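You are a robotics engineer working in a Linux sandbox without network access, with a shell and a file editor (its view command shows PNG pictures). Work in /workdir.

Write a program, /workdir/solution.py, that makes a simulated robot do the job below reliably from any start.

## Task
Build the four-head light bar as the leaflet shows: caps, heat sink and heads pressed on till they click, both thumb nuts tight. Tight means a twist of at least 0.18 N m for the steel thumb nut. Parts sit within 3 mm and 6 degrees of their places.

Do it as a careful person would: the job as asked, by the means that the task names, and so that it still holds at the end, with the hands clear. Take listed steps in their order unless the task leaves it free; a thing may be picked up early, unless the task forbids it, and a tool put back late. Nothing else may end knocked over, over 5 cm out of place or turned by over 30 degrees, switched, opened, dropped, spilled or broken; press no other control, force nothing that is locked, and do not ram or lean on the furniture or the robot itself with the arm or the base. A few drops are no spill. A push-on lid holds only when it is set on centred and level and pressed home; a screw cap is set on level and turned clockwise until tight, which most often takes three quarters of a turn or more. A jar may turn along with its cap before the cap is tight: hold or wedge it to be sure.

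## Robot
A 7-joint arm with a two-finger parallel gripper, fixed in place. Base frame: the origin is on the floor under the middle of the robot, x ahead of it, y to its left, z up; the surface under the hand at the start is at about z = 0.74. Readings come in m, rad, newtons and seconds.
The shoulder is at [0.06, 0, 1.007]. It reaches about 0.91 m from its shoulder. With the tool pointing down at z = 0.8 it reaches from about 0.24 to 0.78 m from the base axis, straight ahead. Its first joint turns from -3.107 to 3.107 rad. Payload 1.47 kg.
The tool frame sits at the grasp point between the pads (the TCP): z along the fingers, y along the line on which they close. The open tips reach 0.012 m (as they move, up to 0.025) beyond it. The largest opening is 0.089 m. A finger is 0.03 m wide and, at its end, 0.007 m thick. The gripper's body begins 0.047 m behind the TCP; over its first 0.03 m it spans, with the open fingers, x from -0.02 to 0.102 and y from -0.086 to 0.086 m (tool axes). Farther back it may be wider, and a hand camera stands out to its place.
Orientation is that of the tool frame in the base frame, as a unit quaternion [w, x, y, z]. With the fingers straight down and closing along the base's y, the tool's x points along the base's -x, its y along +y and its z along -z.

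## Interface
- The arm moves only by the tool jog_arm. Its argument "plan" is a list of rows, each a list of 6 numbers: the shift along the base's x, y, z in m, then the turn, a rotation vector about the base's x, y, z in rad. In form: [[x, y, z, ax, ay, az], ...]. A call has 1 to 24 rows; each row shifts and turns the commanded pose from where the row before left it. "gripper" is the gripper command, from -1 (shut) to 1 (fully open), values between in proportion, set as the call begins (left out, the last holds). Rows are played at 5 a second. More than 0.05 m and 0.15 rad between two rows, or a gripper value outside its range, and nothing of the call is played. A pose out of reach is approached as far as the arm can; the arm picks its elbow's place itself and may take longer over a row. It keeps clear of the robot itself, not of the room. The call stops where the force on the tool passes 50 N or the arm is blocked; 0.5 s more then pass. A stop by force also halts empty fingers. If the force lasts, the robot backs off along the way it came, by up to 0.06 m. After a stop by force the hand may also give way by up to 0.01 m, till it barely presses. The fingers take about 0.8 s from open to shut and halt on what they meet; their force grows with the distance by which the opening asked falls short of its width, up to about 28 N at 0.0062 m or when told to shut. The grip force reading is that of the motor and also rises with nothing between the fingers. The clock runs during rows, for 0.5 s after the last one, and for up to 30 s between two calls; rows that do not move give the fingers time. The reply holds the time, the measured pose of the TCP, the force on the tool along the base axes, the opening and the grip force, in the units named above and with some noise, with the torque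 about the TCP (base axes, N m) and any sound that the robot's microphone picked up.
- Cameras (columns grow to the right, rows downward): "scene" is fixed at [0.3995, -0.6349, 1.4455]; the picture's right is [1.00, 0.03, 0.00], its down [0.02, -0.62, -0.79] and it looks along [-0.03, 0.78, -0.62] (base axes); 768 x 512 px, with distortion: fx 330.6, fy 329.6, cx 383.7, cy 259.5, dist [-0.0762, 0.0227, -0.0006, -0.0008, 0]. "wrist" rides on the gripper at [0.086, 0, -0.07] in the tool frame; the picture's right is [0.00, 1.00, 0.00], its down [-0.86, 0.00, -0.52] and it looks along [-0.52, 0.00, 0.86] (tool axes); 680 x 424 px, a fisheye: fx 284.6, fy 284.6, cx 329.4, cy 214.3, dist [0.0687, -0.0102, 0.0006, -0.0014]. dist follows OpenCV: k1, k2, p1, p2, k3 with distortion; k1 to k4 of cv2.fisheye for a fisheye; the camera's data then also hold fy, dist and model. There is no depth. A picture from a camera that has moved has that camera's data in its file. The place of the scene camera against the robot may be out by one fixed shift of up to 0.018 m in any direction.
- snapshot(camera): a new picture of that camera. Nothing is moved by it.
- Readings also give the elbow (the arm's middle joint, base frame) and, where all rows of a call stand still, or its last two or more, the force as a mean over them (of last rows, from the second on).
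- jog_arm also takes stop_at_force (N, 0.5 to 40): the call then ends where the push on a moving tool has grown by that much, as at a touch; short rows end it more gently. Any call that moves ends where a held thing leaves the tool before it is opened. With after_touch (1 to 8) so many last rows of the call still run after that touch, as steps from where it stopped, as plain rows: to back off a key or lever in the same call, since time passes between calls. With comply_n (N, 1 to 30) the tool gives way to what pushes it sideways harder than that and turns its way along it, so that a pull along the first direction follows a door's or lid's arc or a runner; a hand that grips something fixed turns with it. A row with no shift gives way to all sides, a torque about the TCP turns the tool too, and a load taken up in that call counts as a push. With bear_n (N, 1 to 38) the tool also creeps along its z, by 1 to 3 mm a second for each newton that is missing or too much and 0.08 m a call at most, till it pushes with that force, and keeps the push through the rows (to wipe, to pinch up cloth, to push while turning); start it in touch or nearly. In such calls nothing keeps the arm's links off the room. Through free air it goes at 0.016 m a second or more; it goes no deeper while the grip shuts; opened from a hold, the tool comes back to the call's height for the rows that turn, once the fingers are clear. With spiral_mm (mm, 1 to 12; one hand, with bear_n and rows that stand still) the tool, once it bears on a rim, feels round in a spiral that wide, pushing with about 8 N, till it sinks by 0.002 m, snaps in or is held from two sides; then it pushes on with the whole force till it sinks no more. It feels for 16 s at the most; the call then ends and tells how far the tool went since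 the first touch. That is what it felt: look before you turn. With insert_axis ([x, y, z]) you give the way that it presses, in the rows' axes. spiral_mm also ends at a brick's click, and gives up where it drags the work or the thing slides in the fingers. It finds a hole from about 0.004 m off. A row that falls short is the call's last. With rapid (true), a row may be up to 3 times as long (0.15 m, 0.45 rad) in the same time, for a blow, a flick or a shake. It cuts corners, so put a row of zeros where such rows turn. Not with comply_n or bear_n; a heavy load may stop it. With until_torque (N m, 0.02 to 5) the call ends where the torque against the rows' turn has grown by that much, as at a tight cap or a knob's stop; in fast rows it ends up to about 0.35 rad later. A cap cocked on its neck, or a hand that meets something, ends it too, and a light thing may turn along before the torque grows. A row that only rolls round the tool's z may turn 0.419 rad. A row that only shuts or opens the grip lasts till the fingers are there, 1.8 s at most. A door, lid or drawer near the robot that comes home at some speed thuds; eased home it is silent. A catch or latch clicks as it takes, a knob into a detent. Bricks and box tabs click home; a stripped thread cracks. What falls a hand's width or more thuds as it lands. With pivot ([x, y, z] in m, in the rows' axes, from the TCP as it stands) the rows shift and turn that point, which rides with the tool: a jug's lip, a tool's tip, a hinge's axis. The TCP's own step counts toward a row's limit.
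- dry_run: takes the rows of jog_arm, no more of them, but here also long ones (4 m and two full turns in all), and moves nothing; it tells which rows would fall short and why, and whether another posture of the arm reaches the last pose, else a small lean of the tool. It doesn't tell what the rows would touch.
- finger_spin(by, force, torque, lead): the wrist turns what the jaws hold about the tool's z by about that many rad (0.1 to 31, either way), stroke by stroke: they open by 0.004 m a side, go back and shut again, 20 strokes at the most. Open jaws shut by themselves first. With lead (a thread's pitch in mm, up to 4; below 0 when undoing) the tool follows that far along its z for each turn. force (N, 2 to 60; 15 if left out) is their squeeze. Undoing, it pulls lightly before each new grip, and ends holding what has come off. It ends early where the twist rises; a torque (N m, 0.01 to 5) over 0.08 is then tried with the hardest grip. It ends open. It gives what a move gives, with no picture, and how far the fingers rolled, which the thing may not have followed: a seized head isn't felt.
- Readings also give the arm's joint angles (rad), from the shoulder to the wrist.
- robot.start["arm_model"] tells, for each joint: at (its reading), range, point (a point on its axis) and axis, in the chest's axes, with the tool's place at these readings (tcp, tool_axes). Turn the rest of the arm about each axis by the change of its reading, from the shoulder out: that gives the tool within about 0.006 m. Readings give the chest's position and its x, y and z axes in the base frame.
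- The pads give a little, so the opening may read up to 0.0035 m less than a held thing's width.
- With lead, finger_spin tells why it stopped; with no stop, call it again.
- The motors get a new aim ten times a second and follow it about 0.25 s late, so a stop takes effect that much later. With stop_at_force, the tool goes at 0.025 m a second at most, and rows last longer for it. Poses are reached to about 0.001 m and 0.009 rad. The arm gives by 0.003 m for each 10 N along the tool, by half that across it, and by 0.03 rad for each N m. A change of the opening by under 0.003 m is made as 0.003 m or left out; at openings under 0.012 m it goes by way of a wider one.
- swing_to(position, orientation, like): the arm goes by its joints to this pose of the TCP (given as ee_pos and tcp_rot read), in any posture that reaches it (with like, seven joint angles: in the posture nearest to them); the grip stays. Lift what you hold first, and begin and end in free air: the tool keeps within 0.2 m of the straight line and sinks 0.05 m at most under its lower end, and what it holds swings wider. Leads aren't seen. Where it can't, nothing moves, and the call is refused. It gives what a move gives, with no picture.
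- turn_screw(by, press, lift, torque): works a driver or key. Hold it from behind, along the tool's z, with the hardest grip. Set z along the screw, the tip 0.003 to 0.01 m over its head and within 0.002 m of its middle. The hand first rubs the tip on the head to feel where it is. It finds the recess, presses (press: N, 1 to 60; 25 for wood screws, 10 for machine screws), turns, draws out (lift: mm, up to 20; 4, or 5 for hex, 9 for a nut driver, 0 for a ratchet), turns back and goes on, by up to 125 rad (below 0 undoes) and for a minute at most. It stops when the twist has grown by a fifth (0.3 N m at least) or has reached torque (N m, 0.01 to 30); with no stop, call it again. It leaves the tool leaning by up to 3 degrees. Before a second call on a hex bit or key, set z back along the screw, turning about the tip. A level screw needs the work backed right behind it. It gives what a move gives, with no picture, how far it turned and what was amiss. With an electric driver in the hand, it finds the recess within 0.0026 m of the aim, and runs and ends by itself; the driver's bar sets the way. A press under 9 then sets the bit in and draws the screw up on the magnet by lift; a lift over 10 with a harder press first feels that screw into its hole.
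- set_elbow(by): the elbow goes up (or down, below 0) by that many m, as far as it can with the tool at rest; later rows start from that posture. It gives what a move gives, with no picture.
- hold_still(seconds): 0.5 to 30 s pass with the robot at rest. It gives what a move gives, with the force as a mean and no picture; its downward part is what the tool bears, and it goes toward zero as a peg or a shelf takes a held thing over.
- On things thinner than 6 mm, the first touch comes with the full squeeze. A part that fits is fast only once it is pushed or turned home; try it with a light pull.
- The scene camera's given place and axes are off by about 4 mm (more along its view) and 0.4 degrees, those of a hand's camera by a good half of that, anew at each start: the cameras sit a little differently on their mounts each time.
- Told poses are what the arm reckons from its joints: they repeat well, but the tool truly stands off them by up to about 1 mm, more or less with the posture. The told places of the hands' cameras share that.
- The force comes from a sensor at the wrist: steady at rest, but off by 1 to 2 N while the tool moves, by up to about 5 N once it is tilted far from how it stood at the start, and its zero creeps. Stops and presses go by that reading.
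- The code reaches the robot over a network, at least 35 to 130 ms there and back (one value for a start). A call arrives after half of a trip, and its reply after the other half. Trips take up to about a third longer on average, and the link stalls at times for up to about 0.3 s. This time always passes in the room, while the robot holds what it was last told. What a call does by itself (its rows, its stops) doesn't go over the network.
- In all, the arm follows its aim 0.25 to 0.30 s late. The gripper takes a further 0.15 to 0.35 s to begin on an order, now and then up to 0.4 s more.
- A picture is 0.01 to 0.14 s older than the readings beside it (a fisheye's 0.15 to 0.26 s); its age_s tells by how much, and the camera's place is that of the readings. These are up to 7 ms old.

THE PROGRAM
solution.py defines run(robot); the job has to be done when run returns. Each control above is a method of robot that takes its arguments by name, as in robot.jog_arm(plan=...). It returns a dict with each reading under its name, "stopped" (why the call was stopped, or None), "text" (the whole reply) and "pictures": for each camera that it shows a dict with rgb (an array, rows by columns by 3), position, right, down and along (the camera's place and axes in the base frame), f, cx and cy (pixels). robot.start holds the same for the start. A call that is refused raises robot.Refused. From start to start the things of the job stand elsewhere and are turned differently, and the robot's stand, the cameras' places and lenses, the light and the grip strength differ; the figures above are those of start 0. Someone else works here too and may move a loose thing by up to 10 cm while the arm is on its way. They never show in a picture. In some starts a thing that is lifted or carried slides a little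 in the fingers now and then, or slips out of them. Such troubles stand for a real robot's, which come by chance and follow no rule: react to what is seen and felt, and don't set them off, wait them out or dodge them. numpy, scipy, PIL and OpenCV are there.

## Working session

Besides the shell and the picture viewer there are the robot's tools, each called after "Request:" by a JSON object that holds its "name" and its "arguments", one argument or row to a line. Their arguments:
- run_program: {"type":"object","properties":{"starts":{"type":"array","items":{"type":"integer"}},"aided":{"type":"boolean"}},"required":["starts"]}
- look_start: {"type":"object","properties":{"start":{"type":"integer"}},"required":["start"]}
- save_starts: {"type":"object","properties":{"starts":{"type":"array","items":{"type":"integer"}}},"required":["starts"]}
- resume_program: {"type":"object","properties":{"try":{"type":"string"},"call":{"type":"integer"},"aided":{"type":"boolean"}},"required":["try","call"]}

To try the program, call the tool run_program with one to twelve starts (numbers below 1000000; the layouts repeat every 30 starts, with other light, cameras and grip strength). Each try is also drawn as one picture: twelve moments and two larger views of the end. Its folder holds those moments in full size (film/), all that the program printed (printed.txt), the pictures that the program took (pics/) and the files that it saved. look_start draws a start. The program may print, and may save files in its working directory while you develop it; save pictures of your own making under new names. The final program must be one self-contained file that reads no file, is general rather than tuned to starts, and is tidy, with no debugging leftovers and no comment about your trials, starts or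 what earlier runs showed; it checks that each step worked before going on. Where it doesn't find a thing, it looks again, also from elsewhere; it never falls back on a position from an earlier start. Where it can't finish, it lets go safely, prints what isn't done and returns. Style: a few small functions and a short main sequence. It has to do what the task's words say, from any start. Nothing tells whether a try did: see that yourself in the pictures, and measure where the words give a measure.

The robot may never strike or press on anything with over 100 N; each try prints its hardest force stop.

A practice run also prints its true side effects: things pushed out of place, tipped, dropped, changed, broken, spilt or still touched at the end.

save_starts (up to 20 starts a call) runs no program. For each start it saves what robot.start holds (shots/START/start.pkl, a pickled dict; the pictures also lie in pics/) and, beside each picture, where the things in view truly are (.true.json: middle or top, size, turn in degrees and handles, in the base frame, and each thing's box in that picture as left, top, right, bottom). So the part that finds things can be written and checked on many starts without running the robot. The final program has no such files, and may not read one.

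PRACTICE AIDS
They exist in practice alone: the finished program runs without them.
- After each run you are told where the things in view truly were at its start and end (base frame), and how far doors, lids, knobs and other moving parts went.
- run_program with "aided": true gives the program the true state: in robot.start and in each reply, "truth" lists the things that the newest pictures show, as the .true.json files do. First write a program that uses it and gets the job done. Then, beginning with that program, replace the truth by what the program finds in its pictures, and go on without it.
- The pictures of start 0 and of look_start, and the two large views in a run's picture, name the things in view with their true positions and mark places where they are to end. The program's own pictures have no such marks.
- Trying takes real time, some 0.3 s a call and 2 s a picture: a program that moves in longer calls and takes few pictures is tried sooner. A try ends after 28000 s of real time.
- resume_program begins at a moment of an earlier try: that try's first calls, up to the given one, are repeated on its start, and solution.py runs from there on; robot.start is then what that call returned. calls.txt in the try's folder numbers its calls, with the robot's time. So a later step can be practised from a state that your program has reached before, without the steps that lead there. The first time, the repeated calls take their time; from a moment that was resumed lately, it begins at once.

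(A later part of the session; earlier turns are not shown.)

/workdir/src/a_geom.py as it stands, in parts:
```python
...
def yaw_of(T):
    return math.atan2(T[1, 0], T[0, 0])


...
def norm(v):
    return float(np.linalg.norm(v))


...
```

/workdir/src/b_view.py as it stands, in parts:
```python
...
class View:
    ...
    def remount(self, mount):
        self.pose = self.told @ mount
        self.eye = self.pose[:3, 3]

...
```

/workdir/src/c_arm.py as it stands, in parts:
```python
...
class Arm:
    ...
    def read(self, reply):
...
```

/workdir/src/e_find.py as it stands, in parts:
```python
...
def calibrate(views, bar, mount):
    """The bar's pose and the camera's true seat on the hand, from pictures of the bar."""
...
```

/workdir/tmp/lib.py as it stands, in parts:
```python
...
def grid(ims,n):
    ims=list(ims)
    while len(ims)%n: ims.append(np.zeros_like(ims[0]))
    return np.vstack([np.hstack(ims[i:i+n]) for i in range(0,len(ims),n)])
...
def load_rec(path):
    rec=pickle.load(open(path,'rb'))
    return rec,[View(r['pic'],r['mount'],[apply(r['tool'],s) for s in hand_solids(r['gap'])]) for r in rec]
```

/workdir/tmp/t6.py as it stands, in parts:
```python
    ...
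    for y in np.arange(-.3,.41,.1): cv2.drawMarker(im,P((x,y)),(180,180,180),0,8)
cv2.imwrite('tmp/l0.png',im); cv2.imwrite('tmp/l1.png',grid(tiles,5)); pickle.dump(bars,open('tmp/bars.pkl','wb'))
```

```bash
cd /workdir && cat src/c_arm.py src/d_models.py
```

```text
# ---------------------------------------------------------------- the arm

MAX_GAP = 0.089
STILL = [0.0] * 6
WRIST_SOLIDS = [box(84, 104, -200, -80), box(80, 40, -125, -47, x=62)]


def tip_depth(gap):
    """How far the finger tips reach beyond the TCP at this opening."""
    return math.sqrt(0.055 ** 2 - (gap / 2 - 0.009) ** 2) - 0.030


def hand_solids(gap):
    """Boxes around the palm, the fingers and their links, in the tool frame."""
    tip, half = tip_depth(gap) / MM, gap / 2 / MM
    solids = [box(44, 104, -60, -47), box(76, 104, -80, -60)]
    for side in (-1, 1):
        for wide, thick, low, high in ((31, 7.5, 0, 14), (31, 13, 12, 42), (26, 24, 42, 54),
                                       (24, 42, 54, 95)):
            solids.append(box(wide, thick, tip - high, tip - low, y=side * (half + thick / 2)))
    return solids


class Arm:
    """The robot's readings and its moves, by poses instead of rows."""

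    def __init__(self, robot):
        self.robot = robot
        self.model = robot.start["arm_model"]
        self.chest = np.array(robot.start["chest position"])
        self.shoulder = self.chest + self.model["point"][1]
        self.mount = np.eye(4)
        self.read(robot.start)
        self.camera = inverse(self.tool) @ View(robot.start["pictures"]["wrist"]).told

    def read(self, reply):
        w, x, y, z = reply["tcp_rot"]
        self.tool = pose(reply["ee_pos"], Rotation.from_quat([x, y, z, w]).as_rotvec())
        self.joints = np.array(reply["joint angles"])
        self.gap = reply["finger_gap"]
        self.force = np.array(reply.get("mean force", reply["force"]))
        self.reply = reply
        return reply

    @property
    def tcp(self):
        return self.tool[:3, 3]

    def forward(self, joints):
        """The tool's pose at these joint angles, and its motion for a turn of each joint."""
        T, lines = np.eye(4), []
        for angle, at, point, axis in zip(joints, *(self.model[k] for k in ("at", "point", "axis"))):
            point, axis = self.chest + point, np.array(axis)
            lines.append((apply(T, point), T[:3, :3] @ axis))
            T = T @ pose(point, axis * (angle - at)) @ pose(-point)
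        home = pose(self.chest + self.model["tcp"])
        home[:3, :3] = np.transpose(self.model["tool_axes"])
        T = T @ home
        points, axes = np.transpose(lines, (1, 0, 2))
        return T, np.c_[np.cross(axes, T[:3, 3] - points), axes].T

    def polar(self, T):
        """Bearing and distance from the shoulder's axis, height, lean and roll of a tool pose."""
        x, y, _ = T[:3, 3] - self.shoulder
        bearing = math.atan2(y, x)
        local = upright((0, 0, 0), -bearing) @ T
        axis = np.cross(-UP, local[:3, 2])
        lean = axis * lean_of(T) / max(norm(axis), 1e-9)
        roll = yaw_of(pose(turn=-lean) @ local)
        return np.array([bearing, math.hypot(x, y), T[2, 3], lean[0], lean[1], roll])

    def from_polar(self, bearing, distance, z, lean_x, lean_y, roll):
        return (upright(self.shoulder * (1, 1, 0), bearing) @ pose((distance, 0, z), (lean_x, lean_y, 0))
                @ upright((0, 0, 0), roll + math.pi) @ FINGERS_DOWN)

    def posture(self, T):
        """Joint angles with the elbow up that reach T with some reserve, or None."""
        bearing, *_, roll = self.polar(T)
        joints, free = np.array([bearing, 0.5, 0, 1.5, 0, 1.0, -roll]), [0, 1, 3, 4, 5, 6]
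        for _ in range(30):
            now, slopes = self.forward(joints)
            miss = np.r_[T[:3, 3] - now[:3, 3], turn_between(now, T)]
            if norm(miss) < 5e-4:
                low, high = np.transpose(self.model["range"])
                fits = np.all((joints > low + 0.15) & (joints < high - 0.15))
                return joints if fits and joints[3] > 0.68 else None
            J = slopes[:, free]
            joints[free] += np.clip(np.linalg.solve(J.T @ J + 1e-4 * np.eye(6), J.T @ miss), -0.4, 0.4)
        return None

    def jog(self, rows, **options):
        for first in range(0, len(rows), 24):
            plan = [[float(v) for v in row] for row in rows[first:first + 24]]
            if self.read(self.robot.jog_arm(plan=plan, **options))["stopped"]:
                return True
        return False

    def follow(self, place, step, **options):
        """Move along place(0..1), easing in and out. True if the move was stopped."""
        def rows(count):
            poses = [place(0.5 * t + 0.25 - 0.25 * math.cos(math.pi * t))
                     for t in np.linspace(0, 1, count + 1)]
            return np.array([np.r_[b[:3, 3] - a[:3, 3], turn_between(a, b)]
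                             for a, b in zip(poses, poses[1:])])
        probe = 16 * rows(16)
        need = max(np.linalg.norm(probe[:, :3], axis=1).max() / step,
                   np.linalg.norm(probe[:, 3:], axis=1).max() / 0.14)
        return self.jog(rows(math.ceil(need + 1e-6)), **options)

    def line_to(self, goal, step=0.03, **options):
        start = self.tool
        shift, turn = goal[:3, 3] - start[:3, 3], turn_between(start, goal)
        return self.follow(lambda t: pose(start[:3, 3] + t * shift, t * turn) @ pose(-start[:3, 3]) @ start,
                           step, **options)

    def arc_to(self, goal, step=0.045):
        """Move round the shoulder, rolling the way that the wrist allows."""
        start, end = self.polar(self.tool), self.polar(goal)
        if self.follow(lambda t: self.from_polar(*(start + t * (end - start))), step):
            raise Trouble(f"the arm was stopped on its way: {self.reply['stopped']}")

    def swing_to(self, goal):
        x, y, z, w = Rotation.from_matrix(goal[:3, :3]).as_quat()
        self.read(self.robot.swing_to(position=goal[:3, 3].tolist(), orientation=[w, x, y, z],
                                      like=self.posture(goal).tolist()))

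    def set_gap(self, gap):
        self.jog([STILL], gripper=float(np.clip(2 * gap / MAX_GAP - 1, -1, 1)))

    def look(self, held=()):
        picture = self.robot.snapshot(camera="wrist")["pictures"]["wrist"]
        return View(picture, self.mount, [apply(self.tool, s) for s in [*hand_solids(self.gap), *held]])


# ---------------------------------------------------------------- the kit (sizes in mm)
# The bar's frame: origin on the bench under its middle, x along it, y toward its back.

BENCH_Z = 0.74
PLATE_TOP, BLOCK_TOP, POST_TOP, STUD_TOP, SCREW_TOP = 40.0, 85.0, 104.5, 79.0, 102.0
POSTS = (-155.3, -51.8, 51.8, 155.3)
MOTORS = (-103.55, 103.55)
STUDS = [(x, y) for x in MOTORS for y in (-37.0, 37.0)]
SCREWS = (-208.0, 208.0)

DARK_SOLIDS = ([box(13.2, 13.2, PLATE_TOP, POST_TOP, x, bevel=1) for x in POSTS]
               + [cylinder(29.2, PLATE_TOP, 45.8, x) for x in POSTS]
               + [box(44.3, 100.6, PLATE_TOP, BLOCK_TOP, x, bevel=1.5) for x in (-212.5, 212.5)])
BAR_SOLIDS = (DARK_SOLIDS + [box(470, 102, 0, PLATE_TOP)]
              + [cylinder(3.5, PLATE_TOP, STUD_TOP, x, y, 6) for x, y in STUDS]
              + [cylinder(6, BLOCK_TOP, SCREW_TOP, x, 0, 8) for x in SCREWS])
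BAR_LOOK = [Patch("dark", DARK_SOLIDS)]


@dataclass(eq=False)
class Kind:
    """A kind of part, in its own frame: origin under its middle, z up."""
    name: str
    solids: list
    look: list
    period: float       # the turn after which it looks the same; 0 if it is round


FLANGE = [(sx * x, sy * y) for x, y in ((46, 8), (26, 22)) for sx in (-1, 1) for sy in (-1, 1)]
CONNECTORS = [box(8, 56, 1.6, 12.3, x) for x in (-21, 21)]
RED_BLOCK = box(18, 8, 1.6, 11.4, -8, 36)
CAPACITORS = box(22, 9, 1.6, 12, 9.5, -35)

SLEEVE = Kind("sleeve", [cylinder(15, 0, 27.5)],
              [Patch("bright", [cylinder(14.9, 0, 27.4)]), Patch("dark", [cylinder(4, 27.4, 27.4)])], 0)
MOTOR = Kind("motor", [box(42, 42, 0, 27.5), prism(FLANGE, 27.5, 30), cylinder(13, 30, 34.6)],
             [Patch("bright", [prism(FLANGE, 30, 30)]),
              Patch("dark", [cylinder(4.2, 30, 30, x) for x in (-37, 37)]
                    + [cylinder(5.3, 30.1, 30.1, x, y) for x in (-18, 18) for y in (-15, 15)])], math.pi)
CAP = Kind("cap", [cylinder(14, 0, 13.5)], [Patch("blue", [cylinder(13.7, 0, 11.9)])], 0)
BOARD = Kind("board", [box(50, 88, 0, 1.6), box(30, 30, 1.6, 8), RED_BLOCK, CAPACITORS, *CONNECTORS],
             [Patch("red", [RED_BLOCK]),
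              Patch("bright", CONNECTORS, [RED_BLOCK, CAPACITORS]),
              Patch("dark", [box(24.5, 24.5, 8, 8)], CONNECTORS),
              Patch("dark", [box(50, 87.6, 0, 1.6)], [RED_BLOCK, CAPACITORS, *CONNECTORS])], 2 * math.pi)
SINK = Kind("heat sink", [box(24, 24, 0, 17.5)],
            [Patch("bright", [box(1.9, 1.9, 17.3, 17.3, 5.5 * i, 5.5 * j)
                              for i in range(-2, 3) for j in range(-2, 3)])], math.pi / 2)
COVER = Kind("cover", [box(470, 111, 0, 52.5), box(38, 38, 52.5, 71.5)],
             [Patch("grey", [box(469.5, 110.8, 52.5, 52.5)]),
              Patch("dark", [cylinder(22.5, 52.5, 52.5, x) for x in POSTS], [box(38, 38, 52.5, 71.5)]),
              Patch("bright", [box(2.1, 29.6, 71, 71, 5.2 * i - 13) for i in range(6)])], math.pi)
NUT = Kind("thumb nut", [cylinder(26.5, 0, 14.7)],
           [Patch("bright", [cylinder(26.2, 14.7, 14.7)]), Patch("dark", [cylinder(6.1, 14.7, 14.7)])], 0)
HEAD = Kind("head", [box(50, 50, 0, 44), cylinder(46, 44, 50)],
            [Patch("dark", [box(49.6, 49.6, 0, 43.5, bevel=1), cylinder(46, 43.5, 47.5)]),
             Patch("bright", [cylinder(39.4, 46.4, 46.4)])], math.pi / 2)
```

```bash
cd /workdir && cat src/e_find.py; cat tmp/build.sh; cat tmp/lib.py
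```

```text
# ---------------------------------------------------------------- finding things

def nudged(T, x):
    """T shifted by x[:3] and turned about its own origin by x[3:]."""
    return pose(T[:3, 3] + x[:3], x[3:6]) @ pose(-T[:3, 3]) @ T


def fit(views, look, T, spread, reaches=(6, 3, 2), hidden_by=()):
    """Move T till the model's outline lies on the pictures' edges. Also gives the share that does."""
    spread = np.r_[np.maximum(spread, 1e-7), 0.3]
    for reach in reaches:
        edges = [find_edges(view, look, T, reach, hidden_by) for view in views]
        strength = np.concatenate([e.strength for e in edges])
        if len(strength) < 12:
            return T, 0.0

        def misses(x):
            return np.concatenate([e.misses(nudged(T, x), x[6]) for e in edges])

        x = solve(misses, strength, spread, max(0.8, reach / 2))
        share = float(np.mean(strength * (np.abs(misses(x)) < 0.9)))
        T = nudged(T, x)
    return T, share


def calibrate(views, bar, mount):
    """The bar's pose and the camera's true seat on the hand, from pictures of the bar."""
    spread = np.r_[[0.004] * 3, 1e-7, 1e-7, 0.01, [0.003] * 3, [0.005] * 3, 0.3]
    for reach in (8, 5, 3, 2, 2):
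        edges = [find_edges(view, BAR_LOOK, bar, reach) for view in views]

        def misses(x):
            for view in views:
                view.remount(mount @ pose(x[6:9], x[9:12]))
            return np.concatenate([e.misses(nudged(bar, x), x[12]) for e in edges])

        x = solve(misses, np.concatenate([e.strength for e in edges]), spread, max(0.8, reach / 2))
        misses(x)
        bar, mount = nudged(bar, x), mount @ pose(x[6:9], x[9:12])
    return bar, mount


class Chart:
    """A level grid of square cells, on which pictures are laid out as seen from above."""

    def __init__(self, frame, low, high, cell):
        self.frame, self.low, self.cell = frame, np.array(low), cell
        x, y = np.meshgrid(*[np.arange(a, b, cell) for a, b in zip(low, high)])
        self.points = apply(frame, np.stack([x, y, 0 * x], -1))

    def lay(self, view, image, height):
        """The image at that height over the chart, with NaN where the picture doesn't show it."""
        pixels = view.project(self.points + height * UP).astype(np.float32)
        return cv2.remap(np.where(view.free, image, np.nan).astype(np.float32), pixels, None,
                         cv2.INTER_LINEAR, borderValue=np.nan)

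    def place(self, row, column, yaw=0.0):
        return self.frame @ upright([*(self.low + self.cell * np.array([column, row])), 0], yaw)

    def stencil(self, solids, yaw, radius):
        """The solids' footprints, turned by yaw, on a square of cells round their origin."""
        half = math.ceil(radius / self.cell)
        out = np.zeros((2 * half + 1,) * 2, np.uint8)
        for solid in solids:
            corners = apply(upright((0, 0, 0), yaw), solid)[:, :2] / self.cell + half
            cv2.fillConvexPoly(out, cv2.convexHull(np.round(corners * 16).astype(np.int32)), 1, shift=4)
        return out.astype(np.float32)


def spot_bar(view):
    """The bar's rough pose in an overview: a light plate with dark posts between dark blocks."""
    chart = Chart(upright((0, 0, BENCH_Z), 0), (-0.2, -0.95), (1.15, 0.95), 0.004)
    light = np.nan_to_num(np.log(chart.lay(view, view.channel("bright"), 0.045) + 20), nan=4.3)
    found = []
    for yaw in np.radians(np.arange(-180, 0, 2.5)):
        plate, dark, near = (chart.stencil(solids, yaw, 0.27) for solids in (
            [box(380, 100, 0, 0)], DARK_SOLIDS, [box(500, 130, 0, 0)]))
        pattern = plate * (1 - dark) - 2 * dark
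        score = cv2.filter2D(light, -1, near * (pattern - pattern.sum() / near.sum()))
        found.append((score.max(), chart.place(*np.unravel_index(score.argmax(), score.shape), yaw)))
    rough = max(found, key=lambda f: f[0])[1]
    return fit([view], BAR_LOOK, rough, [0.01, 0.01, 0.003, 0, 0, 0.05], (8, 5, 3, 2))


#!/bin/bash
# usage: build.sh main_file
cat /workdir/src/[a-y]_*.py "$@" > /workdir/solution.py
import glob, pickle, json, sys, os
for _f in sorted(glob.glob('/workdir/src/[a-y]_*.py')): exec(compile(open(_f).read(),_f,'exec'))
def ld(f,cam='wrist'): return pickle.load(open(f,'rb'))['pictures'][cam]
NOM=np.eye(4); _a=np.array([-0.5172,0,0.8558]); NOM[:3]=np.c_[[0,1,0],np.cross(_a,[0,1,0]),_a,[0.086,0,-0.07]]
def draw(view,edges,T,zoom=3,crop=None,gamma=0.7):
    im=(255*(view.rgb[:,:,::-1]/255.)**gamma).astype(np.uint8)
    im=cv2.resize(im,None,fx=zoom,fy=zoom,interpolation=cv2.INTER_CUBIC)
    px=view.project(apply(T,edges.points)); m=edges.misses(T)
    for p,s,e in zip(px,edges.strength,m):
        cv2.circle(im,tuple(np.round(((p+0.5)*zoom-0.5)*8).astype(int)),8,(0,255,0) if s>0.3 and abs(e)<1 else (0,0,255),-1,shift=3)
    if crop is not None:
        c=((px.mean(0) if len(px) else np.array([340,212]))*zoom).astype(int); im=cv2.getRectSubPix(im,(crop,crop),(float(c[0]),float(c[1])))
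    return im
def grid(ims,n):
    ims=list(ims)
    while len(ims)%n: ims.append(np.zeros_like(ims[0]))
    return np.vstack([np.hstack(ims[i:i+n]) for i in range(0,len(ims),n)])
def load_views(path,mount=np.eye(4)):
    rec=pickle.load(open(path,'rb'))
    return rec,[View(r['pic'],mount,[apply(r['tool'],s) for s in hand_solids(r['gap'])]) for r in rec]
def ortho(view,T,z,half=(55,55),ppm=5,gamma=0.7,step=10):
    """T-frame plane at height z(mm); x right, y up"""
    xs=np.arange(-half[0],half[0],1/ppm); ys=np.arange(half[1],-half[1],-1/ppm)
    X,Y=np.meshgrid(xs,ys); P=apply(T,np.stack([X,Y,0*X+z],-1)*MM)
    m=view.project(P).astype(np.float32)
    im=cv2.remap(view.rgb[:,:,::-1].copy(),m,None,cv2.INTER_CUBIC)
    im=(255*(im/255.)**gamma).astype(np.uint8)
    if step:
      for x in range(-500,501,step):
        for y in range(-500,501,step):
            if abs(x)<half[0] and abs(y)<half[1]:
                cv2.drawMarker(im,(int(round((x+half[0])*ppm)),int(round((half[1]-y)*ppm))),(255,0,255) if x and y else (0,255,255),0,5,1)
    return im
def zoom(view,P,half=60,k=5,gamma=0.7,solids=(),color=(0,255,255)):
    c=np.round(view.project(np.array(P))).astype(int)
    im=cv2.getRectSubPix(view.rgb[:,:,::-1].copy(),(2*half+1,2*half+1),(float(c[0]),float(c[1])))
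    im=cv2.resize((255*(im/255.)**gamma).astype(np.uint8),None,fx=k,fy=k,interpolation=cv2.INTER_CUBIC)
    for s in solids:
        px=view.outline(s)[1]; q=(px-c+half+0.5)*k-0.5
        cv2.polylines(im,[np.round(q*8).astype(np.int32)],True,color,1,cv2.LINE_AA,shift=3)
    return im
def load_rec(path):
    rec=pickle.load(open(path,'rb'))
    return rec,[View(r['pic'],r['mount'],[apply(r['tool'],s) for s in hand_solids(r['gap'])]) for r in rec]
```

```bash
cd /workdir && cat tmp/m_phys.py; cat tmp/tab.py; tail -80 solution.py
```

```text
import pickle, time
class Lab:
    def __init__(s,robot):
        s.robot=robot; s.arm=Arm(robot); s.rec=[]; s.t0=time.time()
    def say(s,*a): print(f"[{s.arm.reply['time_s']:.0f}/{time.time()-s.t0:.0f}]",*a,flush=True)
    def shot(s,tag,held=()):
        arm=s.arm; arm.jog([STILL])
        r=s.robot.snapshot(camera='wrist'); p=r['pictures']['wrist']; s.truth=r.get('truth')
        s.rec.append(dict(tag=tag,pic=p,tool=arm.tool,gap=arm.gap,joints=arm.joints,truth=r.get('truth'),mount=arm.mount))
        pickle.dump(s.rec,open('rec.pkl','wb'))
        return View(p,arm.mount,[apply(arm.tool,x) for x in [*hand_solids(arm.gap),*held]])
    def aim(s,target,yaw,pitch,dist):
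        T=tool((0,0,0),yaw,pitch); C=T@s.arm.camera
        return shifted(T,np.array(target)-dist*C[:3,2]-C[:3,3])
    def go(s,T,safe=0.93):
        arm=s.arm
        if arm.tcp[2]<safe-0.003: arm.line_to(shifted(arm.tool,UP*(safe-arm.tcp[2])),0.04)
        arm.swing_to(shifted(T,UP*max(0,safe-T[2,3])))
        if T[2,3]<safe-0.003: arm.line_to(T,0.03)
    def calib(s):
        arm=s.arm
        bar,share=spot_bar(View(s.robot.start['pictures']['wrist'],np.eye(4),[apply(arm.tool,x) for x in hand_solids(arm.gap)]))
        y=yaw_of(bar)+math.pi/2; vs=[]
        for x,yaw,pitch in [(0,-1.57,0),(-0.1,0,0),(0.1,0,0.5),(0,1.57,0)]:
            s.go(s.aim(apply(bar,(x,0,0.06)),y+yaw,pitch,0.22),0.91); vs.append(s.shot('bar'))
        s.bar,arm.mount=calibrate(vs,bar,np.eye(4))
        s.say('bar',s.bar.tolist(),'mount',arm.mount.tolist())
    def rel(s):
        T=inverse(s.bar)@s.arm.tool
        return (T[:3,3]*1e3).round(1)
    def report(s,tag):
        r=s.arm.reply
        s.say(tag,'rel',s.rel().tolist(),'F',np.round(s.arm.force,1),'gap',r['finger_gap'],(r['stopped'] or '').split(';')[0].replace('the force on the tool changed by as much as was asked','touch'),{k:v for k,v in r.items() if k not in KNOWN and not k.startswith(('joints allow','stopped in'))})
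    def pick(s,kind,xy,yaw,close_yaw,width,tip,shift=0,extra=0.016):
        arm=s.arm
        P=upright((*xy,s.bar[2,3]),yaw)
        G=tool((0,0,tip*MM+tip_depth(width*MM)),close_yaw,0)@pose((shift*MM,0,0))
        s.go(shifted(P@G,UP*0.075)); arm.set_gap(width*MM+extra)
        v=s.shot('hover')
        P2,share=fit([v],kind.look,P,[.003,.003,0,0,0,0.03 if kind.period else 0],(6,4,2,2))
        s.say(kind.name,'fit',((P2-P)[:3,3]*1e3).round(2),round(yaw_of(P2)-yaw_of(P),3),round(share,2))
        arm.line_to(shifted(P2@G,UP*0.04),0.02)
        arm.line_to(P2@G,0.01,stop_at_force=6); s.report('down')
        arm.set_gap(0); s.report('closed')
        held=inverse(arm.tool)@P2
        arm.line_to(shifted(arm.tool,UP*0.1),0.03); 
        return held
    def inhand(s,kind,held,v):
        arm=s.arm; T=arm.tool@held
        T2,share=fit([v],kind.look,T,[.002,.002,0.0003,0,0,0.03 if kind.period else 0],(5,3,2,2))
        T3,share3=fit([v],kind.look,T2,[.002,.002,0.002,0.03,0.03,0.03 if kind.period else 0],(2,2))
        s.say('in hand',(arm.tool[:3,:3].T@(T2-T)[:3,3]*1e3).round(2),round(yaw_of(T2)-yaw_of(T),4),round(share,2),'free',(arm.tool[:3,:3].T@(T3-T)[:3,3]*1e3).round(2),turn_between(T,T3).round(3),round(share3,2))
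        return inverse(arm.tool)@T2
    def over(s,kind,held,xyz,yaw,top,err=(0,0),hide=(),use=True):
        """bring the part's foot 3 mm over top"""
        arm=s.arm
        def goal(z): return s.bar@upright(np.array([xyz[0]+err[0],xyz[1]+err[1],z])*MM,yaw)@inverse(held)
        s.go(goal(top+14),s.bar[2,3]+0.125+norm(held[:3,3]))
        v=s.shot('over'); h2=s.inhand(kind,held,v); held=h2 if use else held
        b2,share=fit([v],BAR_LOOK,s.bar,[.001,.001,0,0,0,0.002],(3,2),[apply(arm.tool@held,x) for x in kind.solids]+list(hide))
        s.say('bar refit',((inverse(s.bar)@b2)[:3,3]*1e3).round(2),round(share,2))
        for _ in range(3):
            arm.line_to(goal(top+3),0.01)
            miss=(inverse(s.bar)@arm.tool@held)[:3,3]*1e3-(xyz[0]+err[0],xyz[1]+err[1],top+3)
            s.say('miss',miss.round(2),turn_between(arm.tool,goal(top+3)).round(4))
            if norm(miss[:2])<0.4: break
        return held
    def foot(s,held): return ((inverse(s.bar)@s.arm.tool@held)[:3,3]*1e3).round(1)
    def down(s,held,mm,force,**kw):
        s.arm.jog([[0,0,-mm*MM/6,0,0,0]]*6,stop_at_force=force,**kw); s.report(f'down {mm} {force}'); s.say('   foot',s.foot(held))
    def release(s,width,extra=0.008):
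        arm=s.arm; arm.set_gap(width*MM+extra); s.report('open'); arm.line_to(shifted(arm.tool,UP*0.06),0.02); s.shot('after')
        s.say([(t['name'],(apply(inverse(s.bar),t['centre'])*1e3).round(1).tolist(),t['tilt']) for t in s.truth if t['centre'][2]>0.78 and t['name'].split()[-1] not in ('sleeve','motor','cap')])
KNOWN={'stopped','text','time_s','ee_pos','tcp_rot','force','moment','finger_gap','grasp_force','joint angles','elbow','chest position','chest axes','pictures','truth','mean force'}
np.set_printoptions(suppress=True)
def tool(xyz,yaw,pitch):
    return upright(xyz,yaw+math.pi)@FINGERS_DOWN@pose(turn=(0,pitch,0))
def resume(robot,f):
    st=pickle.load(open(f,'rb')); now=robot.start
    robot.start=st['start']; L=Lab(robot); L.bar=st['bar']; L.arm.mount=st['mount']; L.arm.jog([STILL]); return L
import pickle, numpy as np, cv2, json
def things(s):
    out=[]
    for c in ['scene','wrist']:
        for t in json.load(open(f'shots/{s}/pics/000_{c}.true.json'))['things']:
            if not any(o['name']==t['name'] and o['centre']==t['centre'] for o in out): out.append(t)
    return out
if __name__=='__main__':
  names=set()
  for s in range(30):
    T=things(s)
    names|={t['name'] for t in T}
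    c=[t for t in T if 'cover' in t['name']][0]
    r=[(round(float(np.hypot(*t['centre'][:2])),2),t['name'][:8]) for t in T]
    print(s,c['centre'],c['yaw'],'rmin',min(r),'rmax',max(r),'tilted',[(t['name'],t['tilt']) for t in T if t['tilt']], set(t['foot_top_z'][0] for t in T))
  print(names)
        T=tool((0,0,0),yaw,pitch); C=T@s.arm.camera
        return shifted(T,np.array(target)-dist*C[:3,2]-C[:3,3])
    def go(s,T,safe=0.93):
        arm=s.arm
        if arm.tcp[2]<safe-0.003: arm.line_to(shifted(arm.tool,UP*(safe-arm.tcp[2])),0.04)
        arm.swing_to(shifted(T,UP*max(0,safe-T[2,3])))
        if T[2,3]<safe-0.003: arm.line_to(T,0.03)
    def calib(s):
        arm=s.arm
        bar,share=spot_bar(View(s.robot.start['pictures']['wrist'],np.eye(4),[apply(arm.tool,x) for x in hand_solids(arm.gap)]))
        y=yaw_of(bar)+math.pi/2; vs=[]
        for x,yaw,pitch in [(0,-1.57,0),(-0.1,0,0),(0.1,0,0.5),(0,1.57,0)]:
            s.go(s.aim(apply(bar,(x,0,0.06)),y+yaw,pitch,0.22),0.91); vs.append(s.shot('bar'))
        s.bar,arm.mount=calibrate(vs,bar,np.eye(4))
        s.say('bar',s.bar.tolist(),'mount',arm.mount.tolist())
    def rel(s):
        T=inverse(s.bar)@s.arm.tool
        return (T[:3,3]*1e3).round(1)
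    def report(s,tag):
        r=s.arm.reply
        s.say(tag,'rel',s.rel().tolist(),'F',np.round(s.arm.force,1),'gap',r['finger_gap'],(r['stopped'] or '').split(';')[0].replace('the force on the tool changed by as much as was asked','touch'),{k:v for k,v in r.items() if k not in KNOWN and not k.startswith(('joints allow','stopped in'))})
    def pick(s,kind,xy,yaw,close_yaw,width,tip,shift=0,extra=0.016):
        arm=s.arm
        P=upright((*xy,s.bar[2,3]),yaw)
        G=tool((0,0,tip*MM+tip_depth(width*MM)),close_yaw,0)@pose((shift*MM,0,0))
        s.go(shifted(P@G,UP*0.075)); arm.set_gap(width*MM+extra)
        v=s.shot('hover')
        P2,share=fit([v],kind.look,P,[.003,.003,0,0,0,0.03 if kind.period else 0],(6,4,2,2))
        s.say(kind.name,'fit',((P2-P)[:3,3]*1e3).round(2),round(yaw_of(P2)-yaw_of(P),3),round(share,2))
        arm.line_to(shifted(P2@G,UP*0.04),0.02)
        arm.line_to(P2@G,0.01,stop_at_force=6); s.report('down')
        arm.set_gap(0); s.report('closed')
        held=inverse(arm.tool)@P2
        arm.line_to(shifted(arm.tool,UP*0.1),0.03); 
        return held
    def inhand(s,kind,held,v):
        arm=s.arm; T=arm.tool@held
        T2,share=fit([v],kind.look,T,[.002,.002,0.0003,0,0,0.03 if kind.period else 0],(5,3,2,2))
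        T3,share3=fit([v],kind.look,T2,[.002,.002,0.002,0.03,0.03,0.03 if kind.period else 0],(2,2))
        s.say('in hand',(arm.tool[:3,:3].T@(T2-T)[:3,3]*1e3).round(2),round(yaw_of(T2)-yaw_of(T),4),round(share,2),'free',(arm.tool[:3,:3].T@(T3-T)[:3,3]*1e3).round(2),turn_between(T,T3).round(3),round(share3,2))
        return inverse(arm.tool)@T2
    def over(s,kind,held,xyz,yaw,top,err=(0,0),hide=(),use=True):
        """bring the part's foot 3 mm over top"""
        arm=s.arm
        def goal(z): return s.bar@upright(np.array([xyz[0]+err[0],xyz[1]+err[1],z])*MM,yaw)@inverse(held)
        s.go(goal(top+14),s.bar[2,3]+0.125+norm(held[:3,3]))
        v=s.shot('over'); h2=s.inhand(kind,held,v); held=h2 if use else held
        b2,share=fit([v],BAR_LOOK,s.bar,[.001,.001,0,0,0,0.002],(3,2),[apply(arm.tool@held,x) for x in kind.solids]+list(hide))
        s.say('bar refit',((inverse(s.bar)@b2)[:3,3]*1e3).round(2),round(share,2))
        for _ in range(3):
            arm.line_to(goal(top+3),0.01)
            miss=(inverse(s.bar)@arm.tool@held)[:3,3]*1e3-(xyz[0]+err[0],xyz[1]+err[1],top+3)
            s.say('miss',miss.round(2),turn_between(arm.tool,goal(top+3)).round(4))
            if norm(miss[:2])<0.4: break
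        return held
    def foot(s,held): return ((inverse(s.bar)@s.arm.tool@held)[:3,3]*1e3).round(1)
    def down(s,held,mm,force,**kw):
        s.arm.jog([[0,0,-mm*MM/6,0,0,0]]*6,stop_at_force=force,**kw); s.report(f'down {mm} {force}'); s.say('   foot',s.foot(held))
    def release(s,width,extra=0.008):
        arm=s.arm; arm.set_gap(width*MM+extra); s.report('open'); arm.line_to(shifted(arm.tool,UP*0.06),0.02); s.shot('after')
        s.say([(t['name'],(apply(inverse(s.bar),t['centre'])*1e3).round(1).tolist(),t['tilt']) for t in s.truth if t['centre'][2]>0.78 and t['name'].split()[-1] not in ('sleeve','motor','cap')])
KNOWN={'stopped','text','time_s','ee_pos','tcp_rot','force','moment','finger_gap','grasp_force','joint angles','elbow','chest position','chest axes','pictures','truth','mean force'}
np.set_printoptions(suppress=True)
def tool(xyz,yaw,pitch):
    return upright(xyz,yaw+math.pi)@FINGERS_DOWN@pose(turn=(0,pitch,0))
def resume(robot,f):
    st=pickle.load(open(f,'rb')); now=robot.start
    robot.start=st['start']; L=Lab(robot); L.bar=st['bar']; L.arm.mount=st['mount']; L.arm.jog([STILL]); return L
def run(robot):
    L=Lab(robot); arm=L.arm
    print(time.time())
    bar,share=spot_bar(View(robot.start['pictures']['wrist'],np.eye(4),[apply(arm.tool,x) for x in hand_solids(arm.gap)]))
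    L.say(share)
    y=yaw_of(bar)+math.pi/2
    for x,yaw in [(0,-1.57),(0,1.57),(0,0)]:
        L.go(L.aim(apply(bar,(x,0,0.06)),y+yaw,0,0.22),0.91); L.shot('bar')
    for x,yy in [(-.14,-.12),(-.42,-.12),(-.42,.17),(-.14,.17),(.14,.17),(.42,.17),(.42,-.12),(.14,-.12)]:
        b,r,*_=arm.polar(pose(apply(bar,(x,yy,0)))@FINGERS_DOWN)
        arm.swing_to(arm.from_polar(b,np.clip(r-0.05,0.33,0.76),0.97,0,-0.45,0)); L.shot('survey'); L.say(round(r,2))
    print(time.time())
```

View /workdir/start0/pics/000_scene.png

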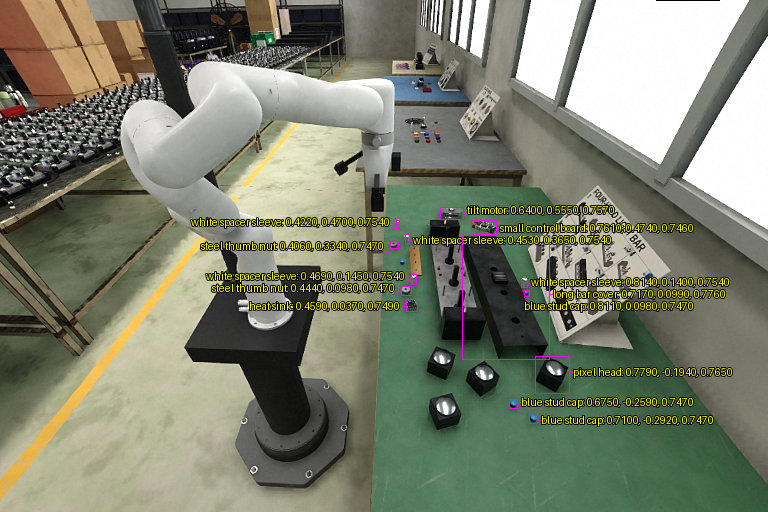

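```bash
cd /workdir && cat > tmp/v1.py <<'E'
exec(open('tmp/lib.py').read())
rec,vs=load_rec('runs/015_start32/rec.pkl')
ims=[v.rgb[:,:,::-1] for v in vs]
cv2.imwrite('tmp/l.png',cv2.resize(grid(ims,3),None,fx=0.9,fy=0.9,interpolation=cv2.INTER_AREA))
print(rec[3]['truth'])
print(rec[3]['pic'].keys())
E
python3 tmp/v1.py; cat shots/0/pics/000_scene.true.json | head -c 3000
```

```text
[{'name': 'white spacer sleeve', 'centre': [0.449, 0.103, 0.754], 'size': [0.015, 0.015, 0.028], 'yaw': 58.0, 'tilt': 0, 'foot_top_z': [0.74, 0.767]}, {'name': 'white spacer sleeve', 'centre': [0.426, 0.151, 0.747], 'size': [0.015, 0.015, 0.028], 'yaw': -175.0, 'tilt': 90, 'foot_top_z': [0.737, 0.757]}, {'name': 'white spacer sleeve', 'centre': [0.401, 0.083, 0.754], 'size': [0.015, 0.015, 0.028], 'yaw': -100.0, 'tilt': 0, 'foot_top_z': [0.74, 0.767]}, {'name': 'white spacer sleeve', 'centre': [0.405, 0.401, 0.754], 'size': [0.015, 0.015, 0.028], 'yaw': 64.0, 'tilt': 0, 'foot_top_z': [0.74, 0.767]}, {'name': 'tilt motor', 'centre': [0.415, 0.491, 0.757], 'size': [0.092, 0.044, 0.034], 'yaw': -137.0, 'tilt': 0, 'foot_top_z': [0.74, 0.774]}, {'name': 'tilt motor', 'centre': [0.492, 0.608, 0.757], 'size': [0.092, 0.044, 0.034], 'yaw': -123.0, 'tilt': 0, 'foot_top_z': [0.74, 0.774]}, {'name': 'small control board', 'centre': [0.646, 0.635, 0.746], 'size': [0.05, 0.088, 0.012], 'yaw': 147.0, 'tilt': 0, 'foot_top_z': [0.74, 0.752]}, {'name': 'long bar cover', 'centre': [0.68, 0.253, 0.776], 'size': [0.47, 0.111, 0.072], 'yaw': -95.0, 'tilt': 0, 'foot_top_z': [0.74, 0.812]}, {'name': 'blue stud cap', 'centre': [0.439, -0.047, 0.747], 'size': [0.014, 0.014, 0.014], 'yaw': 96.0, 'tilt': 0, 'foot_top_z': [0.74, 0.753]}, {'name': 'blue stud cap', 'centre': [0.527, -0.208, 0.747], 'size': [0.014, 0.014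, 0.014], 'yaw': 115.0, 'tilt': 0, 'foot_top_z': [0.74, 0.753]}, {'name': 'blue stud cap', 'centre': [0.634, -0.129, 0.747], 'size': [0.014, 0.014, 0.014], 'yaw': 77.0, 'tilt': 0, 'foot_top_z': [0.74, 0.753]}, {'name': 'blue stud cap', 'centre': [0.412, 0.119, 0.747], 'size': [0.014, 0.014, 0.014], 'yaw': 139.0, 'tilt': 0, 'foot_top_z': [0.74, 0.753]}, {'name': 'heat sink', 'centre': [0.349, 0.377, 0.749], 'size': [0.024, 0.024, 0.018], 'yaw': -49.0, 'tilt': 0, 'foot_top_z': [0.74, 0.758]}, {'name': 'steel thumb nut', 'centre': [0.38, 0.012, 0.747], 'size': [0.026, 0.026, 0.015], 'yaw': 46.0, 'tilt': 0, 'foot_top_z': [0.74, 0.755]}, {'name': 'steel thumb nut', 'centre': [0.43, -0.187, 0.747], 'size': [0.026, 0.026, 0.015], 'yaw': -58.0, 'tilt': 0, 'foot_top_z': [0.74, 0.755]}, {'name': 'pixel head', 'centre': [0.419, -0.111, 0.765], 'size': [0.05, 0.05, 0.05], 'yaw': 119.0, 'tilt': 0, 'foot_top_z': [0.74, 0.79]}]
dict_keys(['position', 'right', 'down', 'along', 'f', 'cx', 'cy', 'fy', 'dist', 'model', 'age_s', 'rgb'])
{"time_s": 0.0, "things": [{"name": "white spacer sleeve", "centre": [0.453, 0.365, 0.754], "size": [0.015, 0.015, 0.028], "yaw": -22.0, "tilt": 0, "foot_top_z": [0.74, 0.767], "box": [405, 234, 409, 243]}, {"name": "white spacer sleeve", "centre": [0.469, 0.145, 0.754], "size": [0.015, 0.015, 0.028], "yaw": -35.0, "tilt": 0, "foot_top_z": [0.74, 0.767], "box": [411, 274, 416, 284]}, {"name": "white spacer sleeve", "centre": [0.422, 0.47, 0.754], "size": [0.015, 0.015, 0.028], "yaw": 117.0, "tilt": 0, "foot_top_z": [0.74, 0.767], "box": [396, 220, 399, 228]}, {"name": "white spacer sleeve", "centre": [0.814, 0.14, 0.754], "size": [0.015, 0.015, 0.028], "yaw": -67.0, "tilt": 0, "foot_top_z": [0.74, 0.767], "box": [521, 277, 527, 287]}, {"name": "tilt motor",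 "centre": [0.576, 0.446, 0.757], "size": [0.092, 0.044, 0.034], "yaw": 176.0, "tilt": 0, "foot_top_z": [0.74, 0.774]}, {"name": "tilt motor", "centre": [0.64, 0.555, 0.757], "size": [0.092, 0.044, 0.034], "yaw": 179.0, "tilt": 0, "foot_top_z": [0.74, 0.774], "box": [440, 207, 463, 219]}, {"name": "small control board", "centre": [0.761, 0.474, 0.746], "size": [0.05, 0.088, 0.012], "yaw": 61.0, "tilt": 0, "foot_top_z": [0.74, 0.752], "box": [471, 220, 496, 234]}, {"name": "long bar cover", "centre": [0.717, 0.099, 0.776], "size": [0.47, 0.111, 0.072], "yaw": 92.0, "tilt": 0, "foot_top_z": [0.74, 0.812], "box": [462, 235, 549, 359]}, {"name": "blue stud cap", "centre": [0.436, 0.238, 0.747], "size": [0.014, 0.014, 0.014], "yaw": 74.0, "tilt": 0, "foot_top_z": [0.74, 0.753]}, {"name": "blue stud cap", "centre": [0.811, 0.098, 0.747], "size": [0.014, 0.014, 0.014], "yaw": -97.0, "tilt": 0, "foot_top_z": [0.74, 0.753], "box": [524, 290, 529, 296]}, {"name": "blue stud cap", "centre": [0.675, -0.259, 0.747], "size": [0.014, 0.014, 0.014], "yaw": -125.0, "tilt": 0, "foot_top_z": [0.74, 0.753], "box": [509, 399, 517, 408]}, {"name": "blue stud cap", "centre": [0.71, -0.292, 0.747], "size": [0.014, 0.014, 0.014], "yaw": 16.0, "tilt": 0, "foot_top_z": [0.74, 0.753], "box": [529, 413, 537, 423]}, {"name": "heat sink", "centre": [0.459, 0.037, 0.749], "size": [0.024, 0.024, 0.018], "yaw": -69.0, "tilt": 0, "foot_top_z": [0.74, 0.758], "box": [406, 299, 417, 311]}, {"name": "steel thumb nut", "centre": [0.406, 0.334, 0.747], "size": [0.026, 0.026, 0.015], "yaw": 26.0, "tilt": 0, "foot_top_z": [0.74, 0.755], "box": [390, 241, 398, 248]}, {"name": "steel thumb nut", "centre": [0.444, 0.098, 0.747], "size": [0.026, 0.026, 0.015], "yaw": 61.0, "tilt": 0, "foot_top_z": [0.74, 0.755], "box":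 [401, 286, 411, 295]}, {"name": "pixel head", "centre": [0.779, -0.194, 0.765], "size": [0.05, 0.05, 0.05], "yaw": 143.0, "tilt": 0, "foot_top_z": [0.74, 0.79], "box": [535, 356, 569, 393]}]}
```

View /workdir/tmp/l.png

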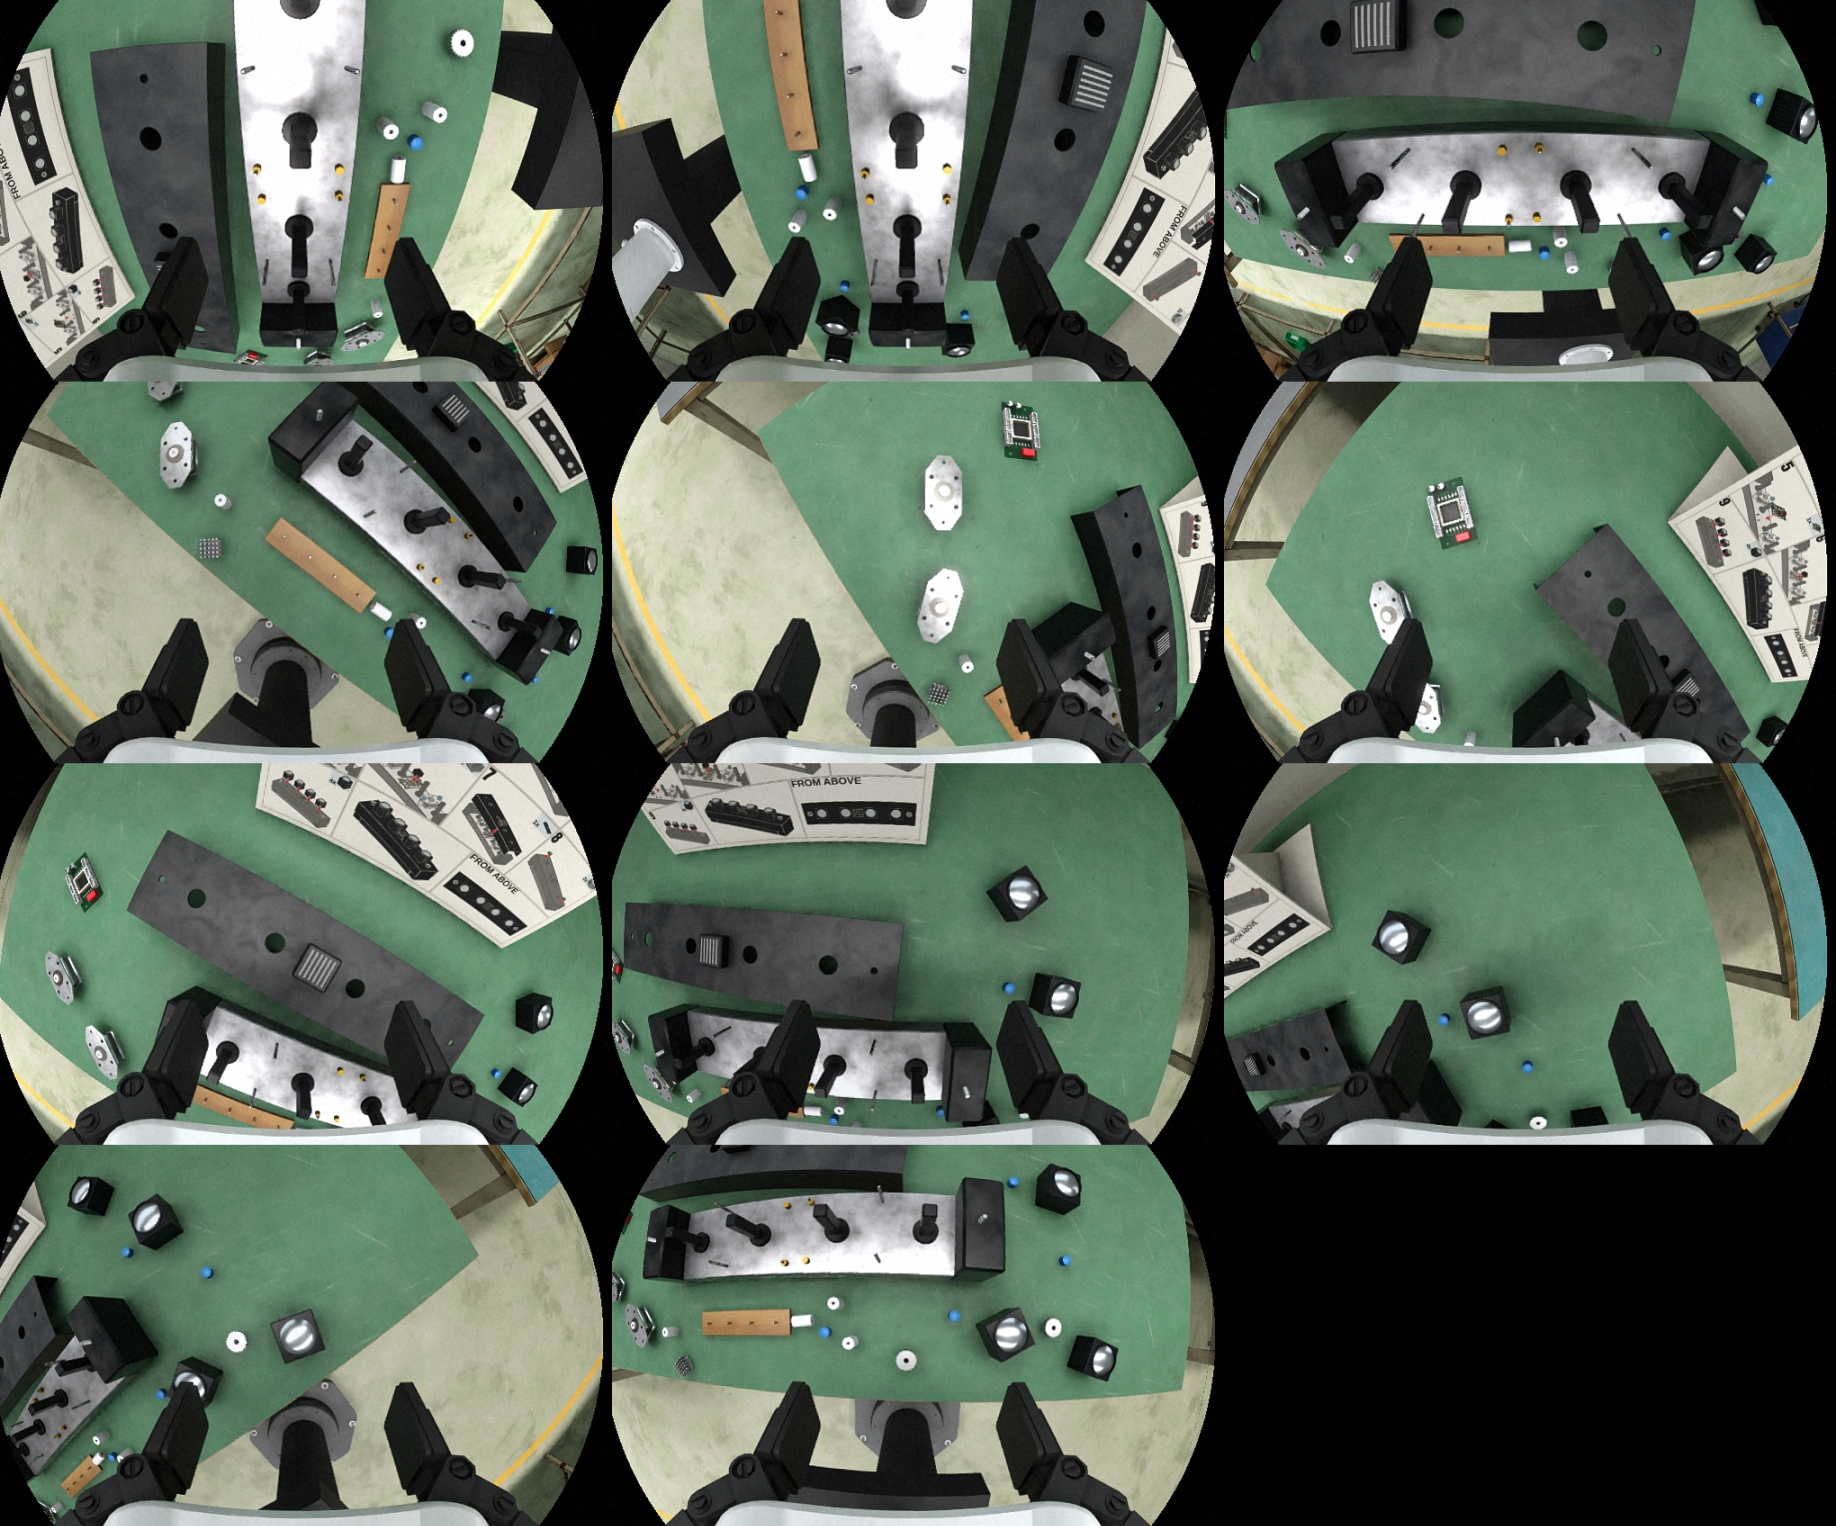

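```bash
cd /workdir && cat > tmp/d0.py <<'E'
exec(open('tmp/lib.py').read())
import time
STARTS=[30,32,35,37,38,41,42,45,47,54,58,59]
def load(s):
    f=f'tmp/sv{s}.pkl'
    rec,vs=load_rec(f'runs/015_start{s}/rec.pkl')
    if os.path.exists(f): bar,mount=pickle.load(open(f,'rb'))
    else:
        bars=pickle.load(open('tmp/bars.pkl','rb'))
        b=bars[s%30]
        bar=b if isinstance(b,np.ndarray) and b.shape==(4,4) else b[0]
        bar,mount=calibrate(vs[:3],bar,np.eye(4))
        bar,mount=calibrate(vs,bar,mount)
        pickle.dump((bar,mount),open(f,'wb'))
    for v in vs: v.remount(mount)
    truth=[]
    for r in rec:
        for t in r['truth'] or []:
            if not any(o['name']==t['name'] and norm(np.subtract(o['centre'],t['centre']))<0.004 for o in truth): truth.append(t)
    return bar,vs,truth
if __name__=='__main__':
  for s in STARTS:
    t=time.time(); bar,vs,truth=load(s)
    v=vs[4]; rgb=v.rgb[v.free].astype(float)
    g=rgb[(rgb[:,1]>rgb[:,0]*1.2)&(rgb[:,1]>rgb[:,2]*1.05)]
    print(s,bar[:3,3].round(4),round(yaw_of(bar),4),len(truth),np.median(g,0),g.std(0).round(1),round(time.time()-t,1))
E
python3 tmp/d0.py
```

```text
30 [0.5847 0.1506 0.7399] -1.5692 16 [ 66. 103.  82.] [14.7 21.2 17.5] 1.5
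32 [0.5344 0.1506 0.7394] -1.5707 16 [105. 148. 117.] [23.6 31.4 25.7] 1.3
35 [0.6351 0.1007 0.7407] -1.5705 16 [ 87. 124.  95.] [22.7 30.9 24.5] 1.3
37 [0.4484 0.3072 0.7391] -0.7856 18 [ 97. 135. 104.] [22.2 29.4 23.7] 1.4
38 [0.3773 0.3788 0.7403] -0.7842 16 [104. 147. 115.] [23.6 31.1 25.1] 1.3
41 [0.5853 0.2    0.74  ] -1.5709 16 [ 85. 122.  97.] [17.5 23.5 19.4] 1.1
42 [4.350e-01 7.000e-04 7.399e-01] -1.5699 16 [102. 146. 113.] [20.7 27.7 22.3] 0.9
45 [0.5843 0.2012 0.7411] -1.5681 16 [ 88. 129. 104.] [18.3 25.  21. ] 0.8
47 [0.5195 0.3079 0.7399] -0.7849 16 [ 70. 124. 110.] [23.3 27.9 26.2] 1.4
54 [0.5199 0.2377 0.7402] -0.7849 16 [ 82. 124.  98.] [20.8 29.6 24.1] 1.4
58 [ 6.350e-01 -3.000e-04  7.397e-01] -1.5708 16 [ 87. 125.  98.] [22.1 29.7 24.3] 1.4
59 [0.5854 0.0504 0.7404] -1.5704 16 [ 76. 115.  88.] [19.6 27.8 22.1] 1.1
```

```bash
cd /workdir && cat > tmp/d1.py <<'E'
exec(open('tmp/d0.py').read().split("if __name__")[0])
def foreign(v):
    rgb=cv2.GaussianBlur(v.rgb.astype(np.float32),(0,0),0.8)
    L=np.log(rgb+12); tint=L[...,1:2]-L[...,::2]
    green=v.free&(tint[...,0]>0.17)&(tint[...,1]>0.03)
    b=np.median(tint[green],0)
    return np.linalg.norm(tint-b,axis=-1)/norm(b),b
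ims=[]
for s,i in [(47,3),(47,9),(30,5),(59,10),(35,6),(58,4)]:
    bar,vs,truth=load(s); v=vs[i]; d,b=foreign(v); print(b)
    ims+=[v.rgb[:,:,::-1],cv2.applyColorMap(np.clip(d*200,0,255).astype(np.uint8),cv2.COLORMAP_JET)]
cv2.imwrite('tmp/l.png',cv2.resize(grid(ims,4),None,fx=0.72,fy=0.72,interpolation=cv2.INTER_AREA))
E
python3 tmp/d1.py
```

```text
[0.48237514 0.09446001]
[0.47650623 0.09233427]
[0.3678651  0.18778706]
[0.35454893 0.23907304]
[0.30483937 0.23197365]
[0.32166553 0.21471786]
```

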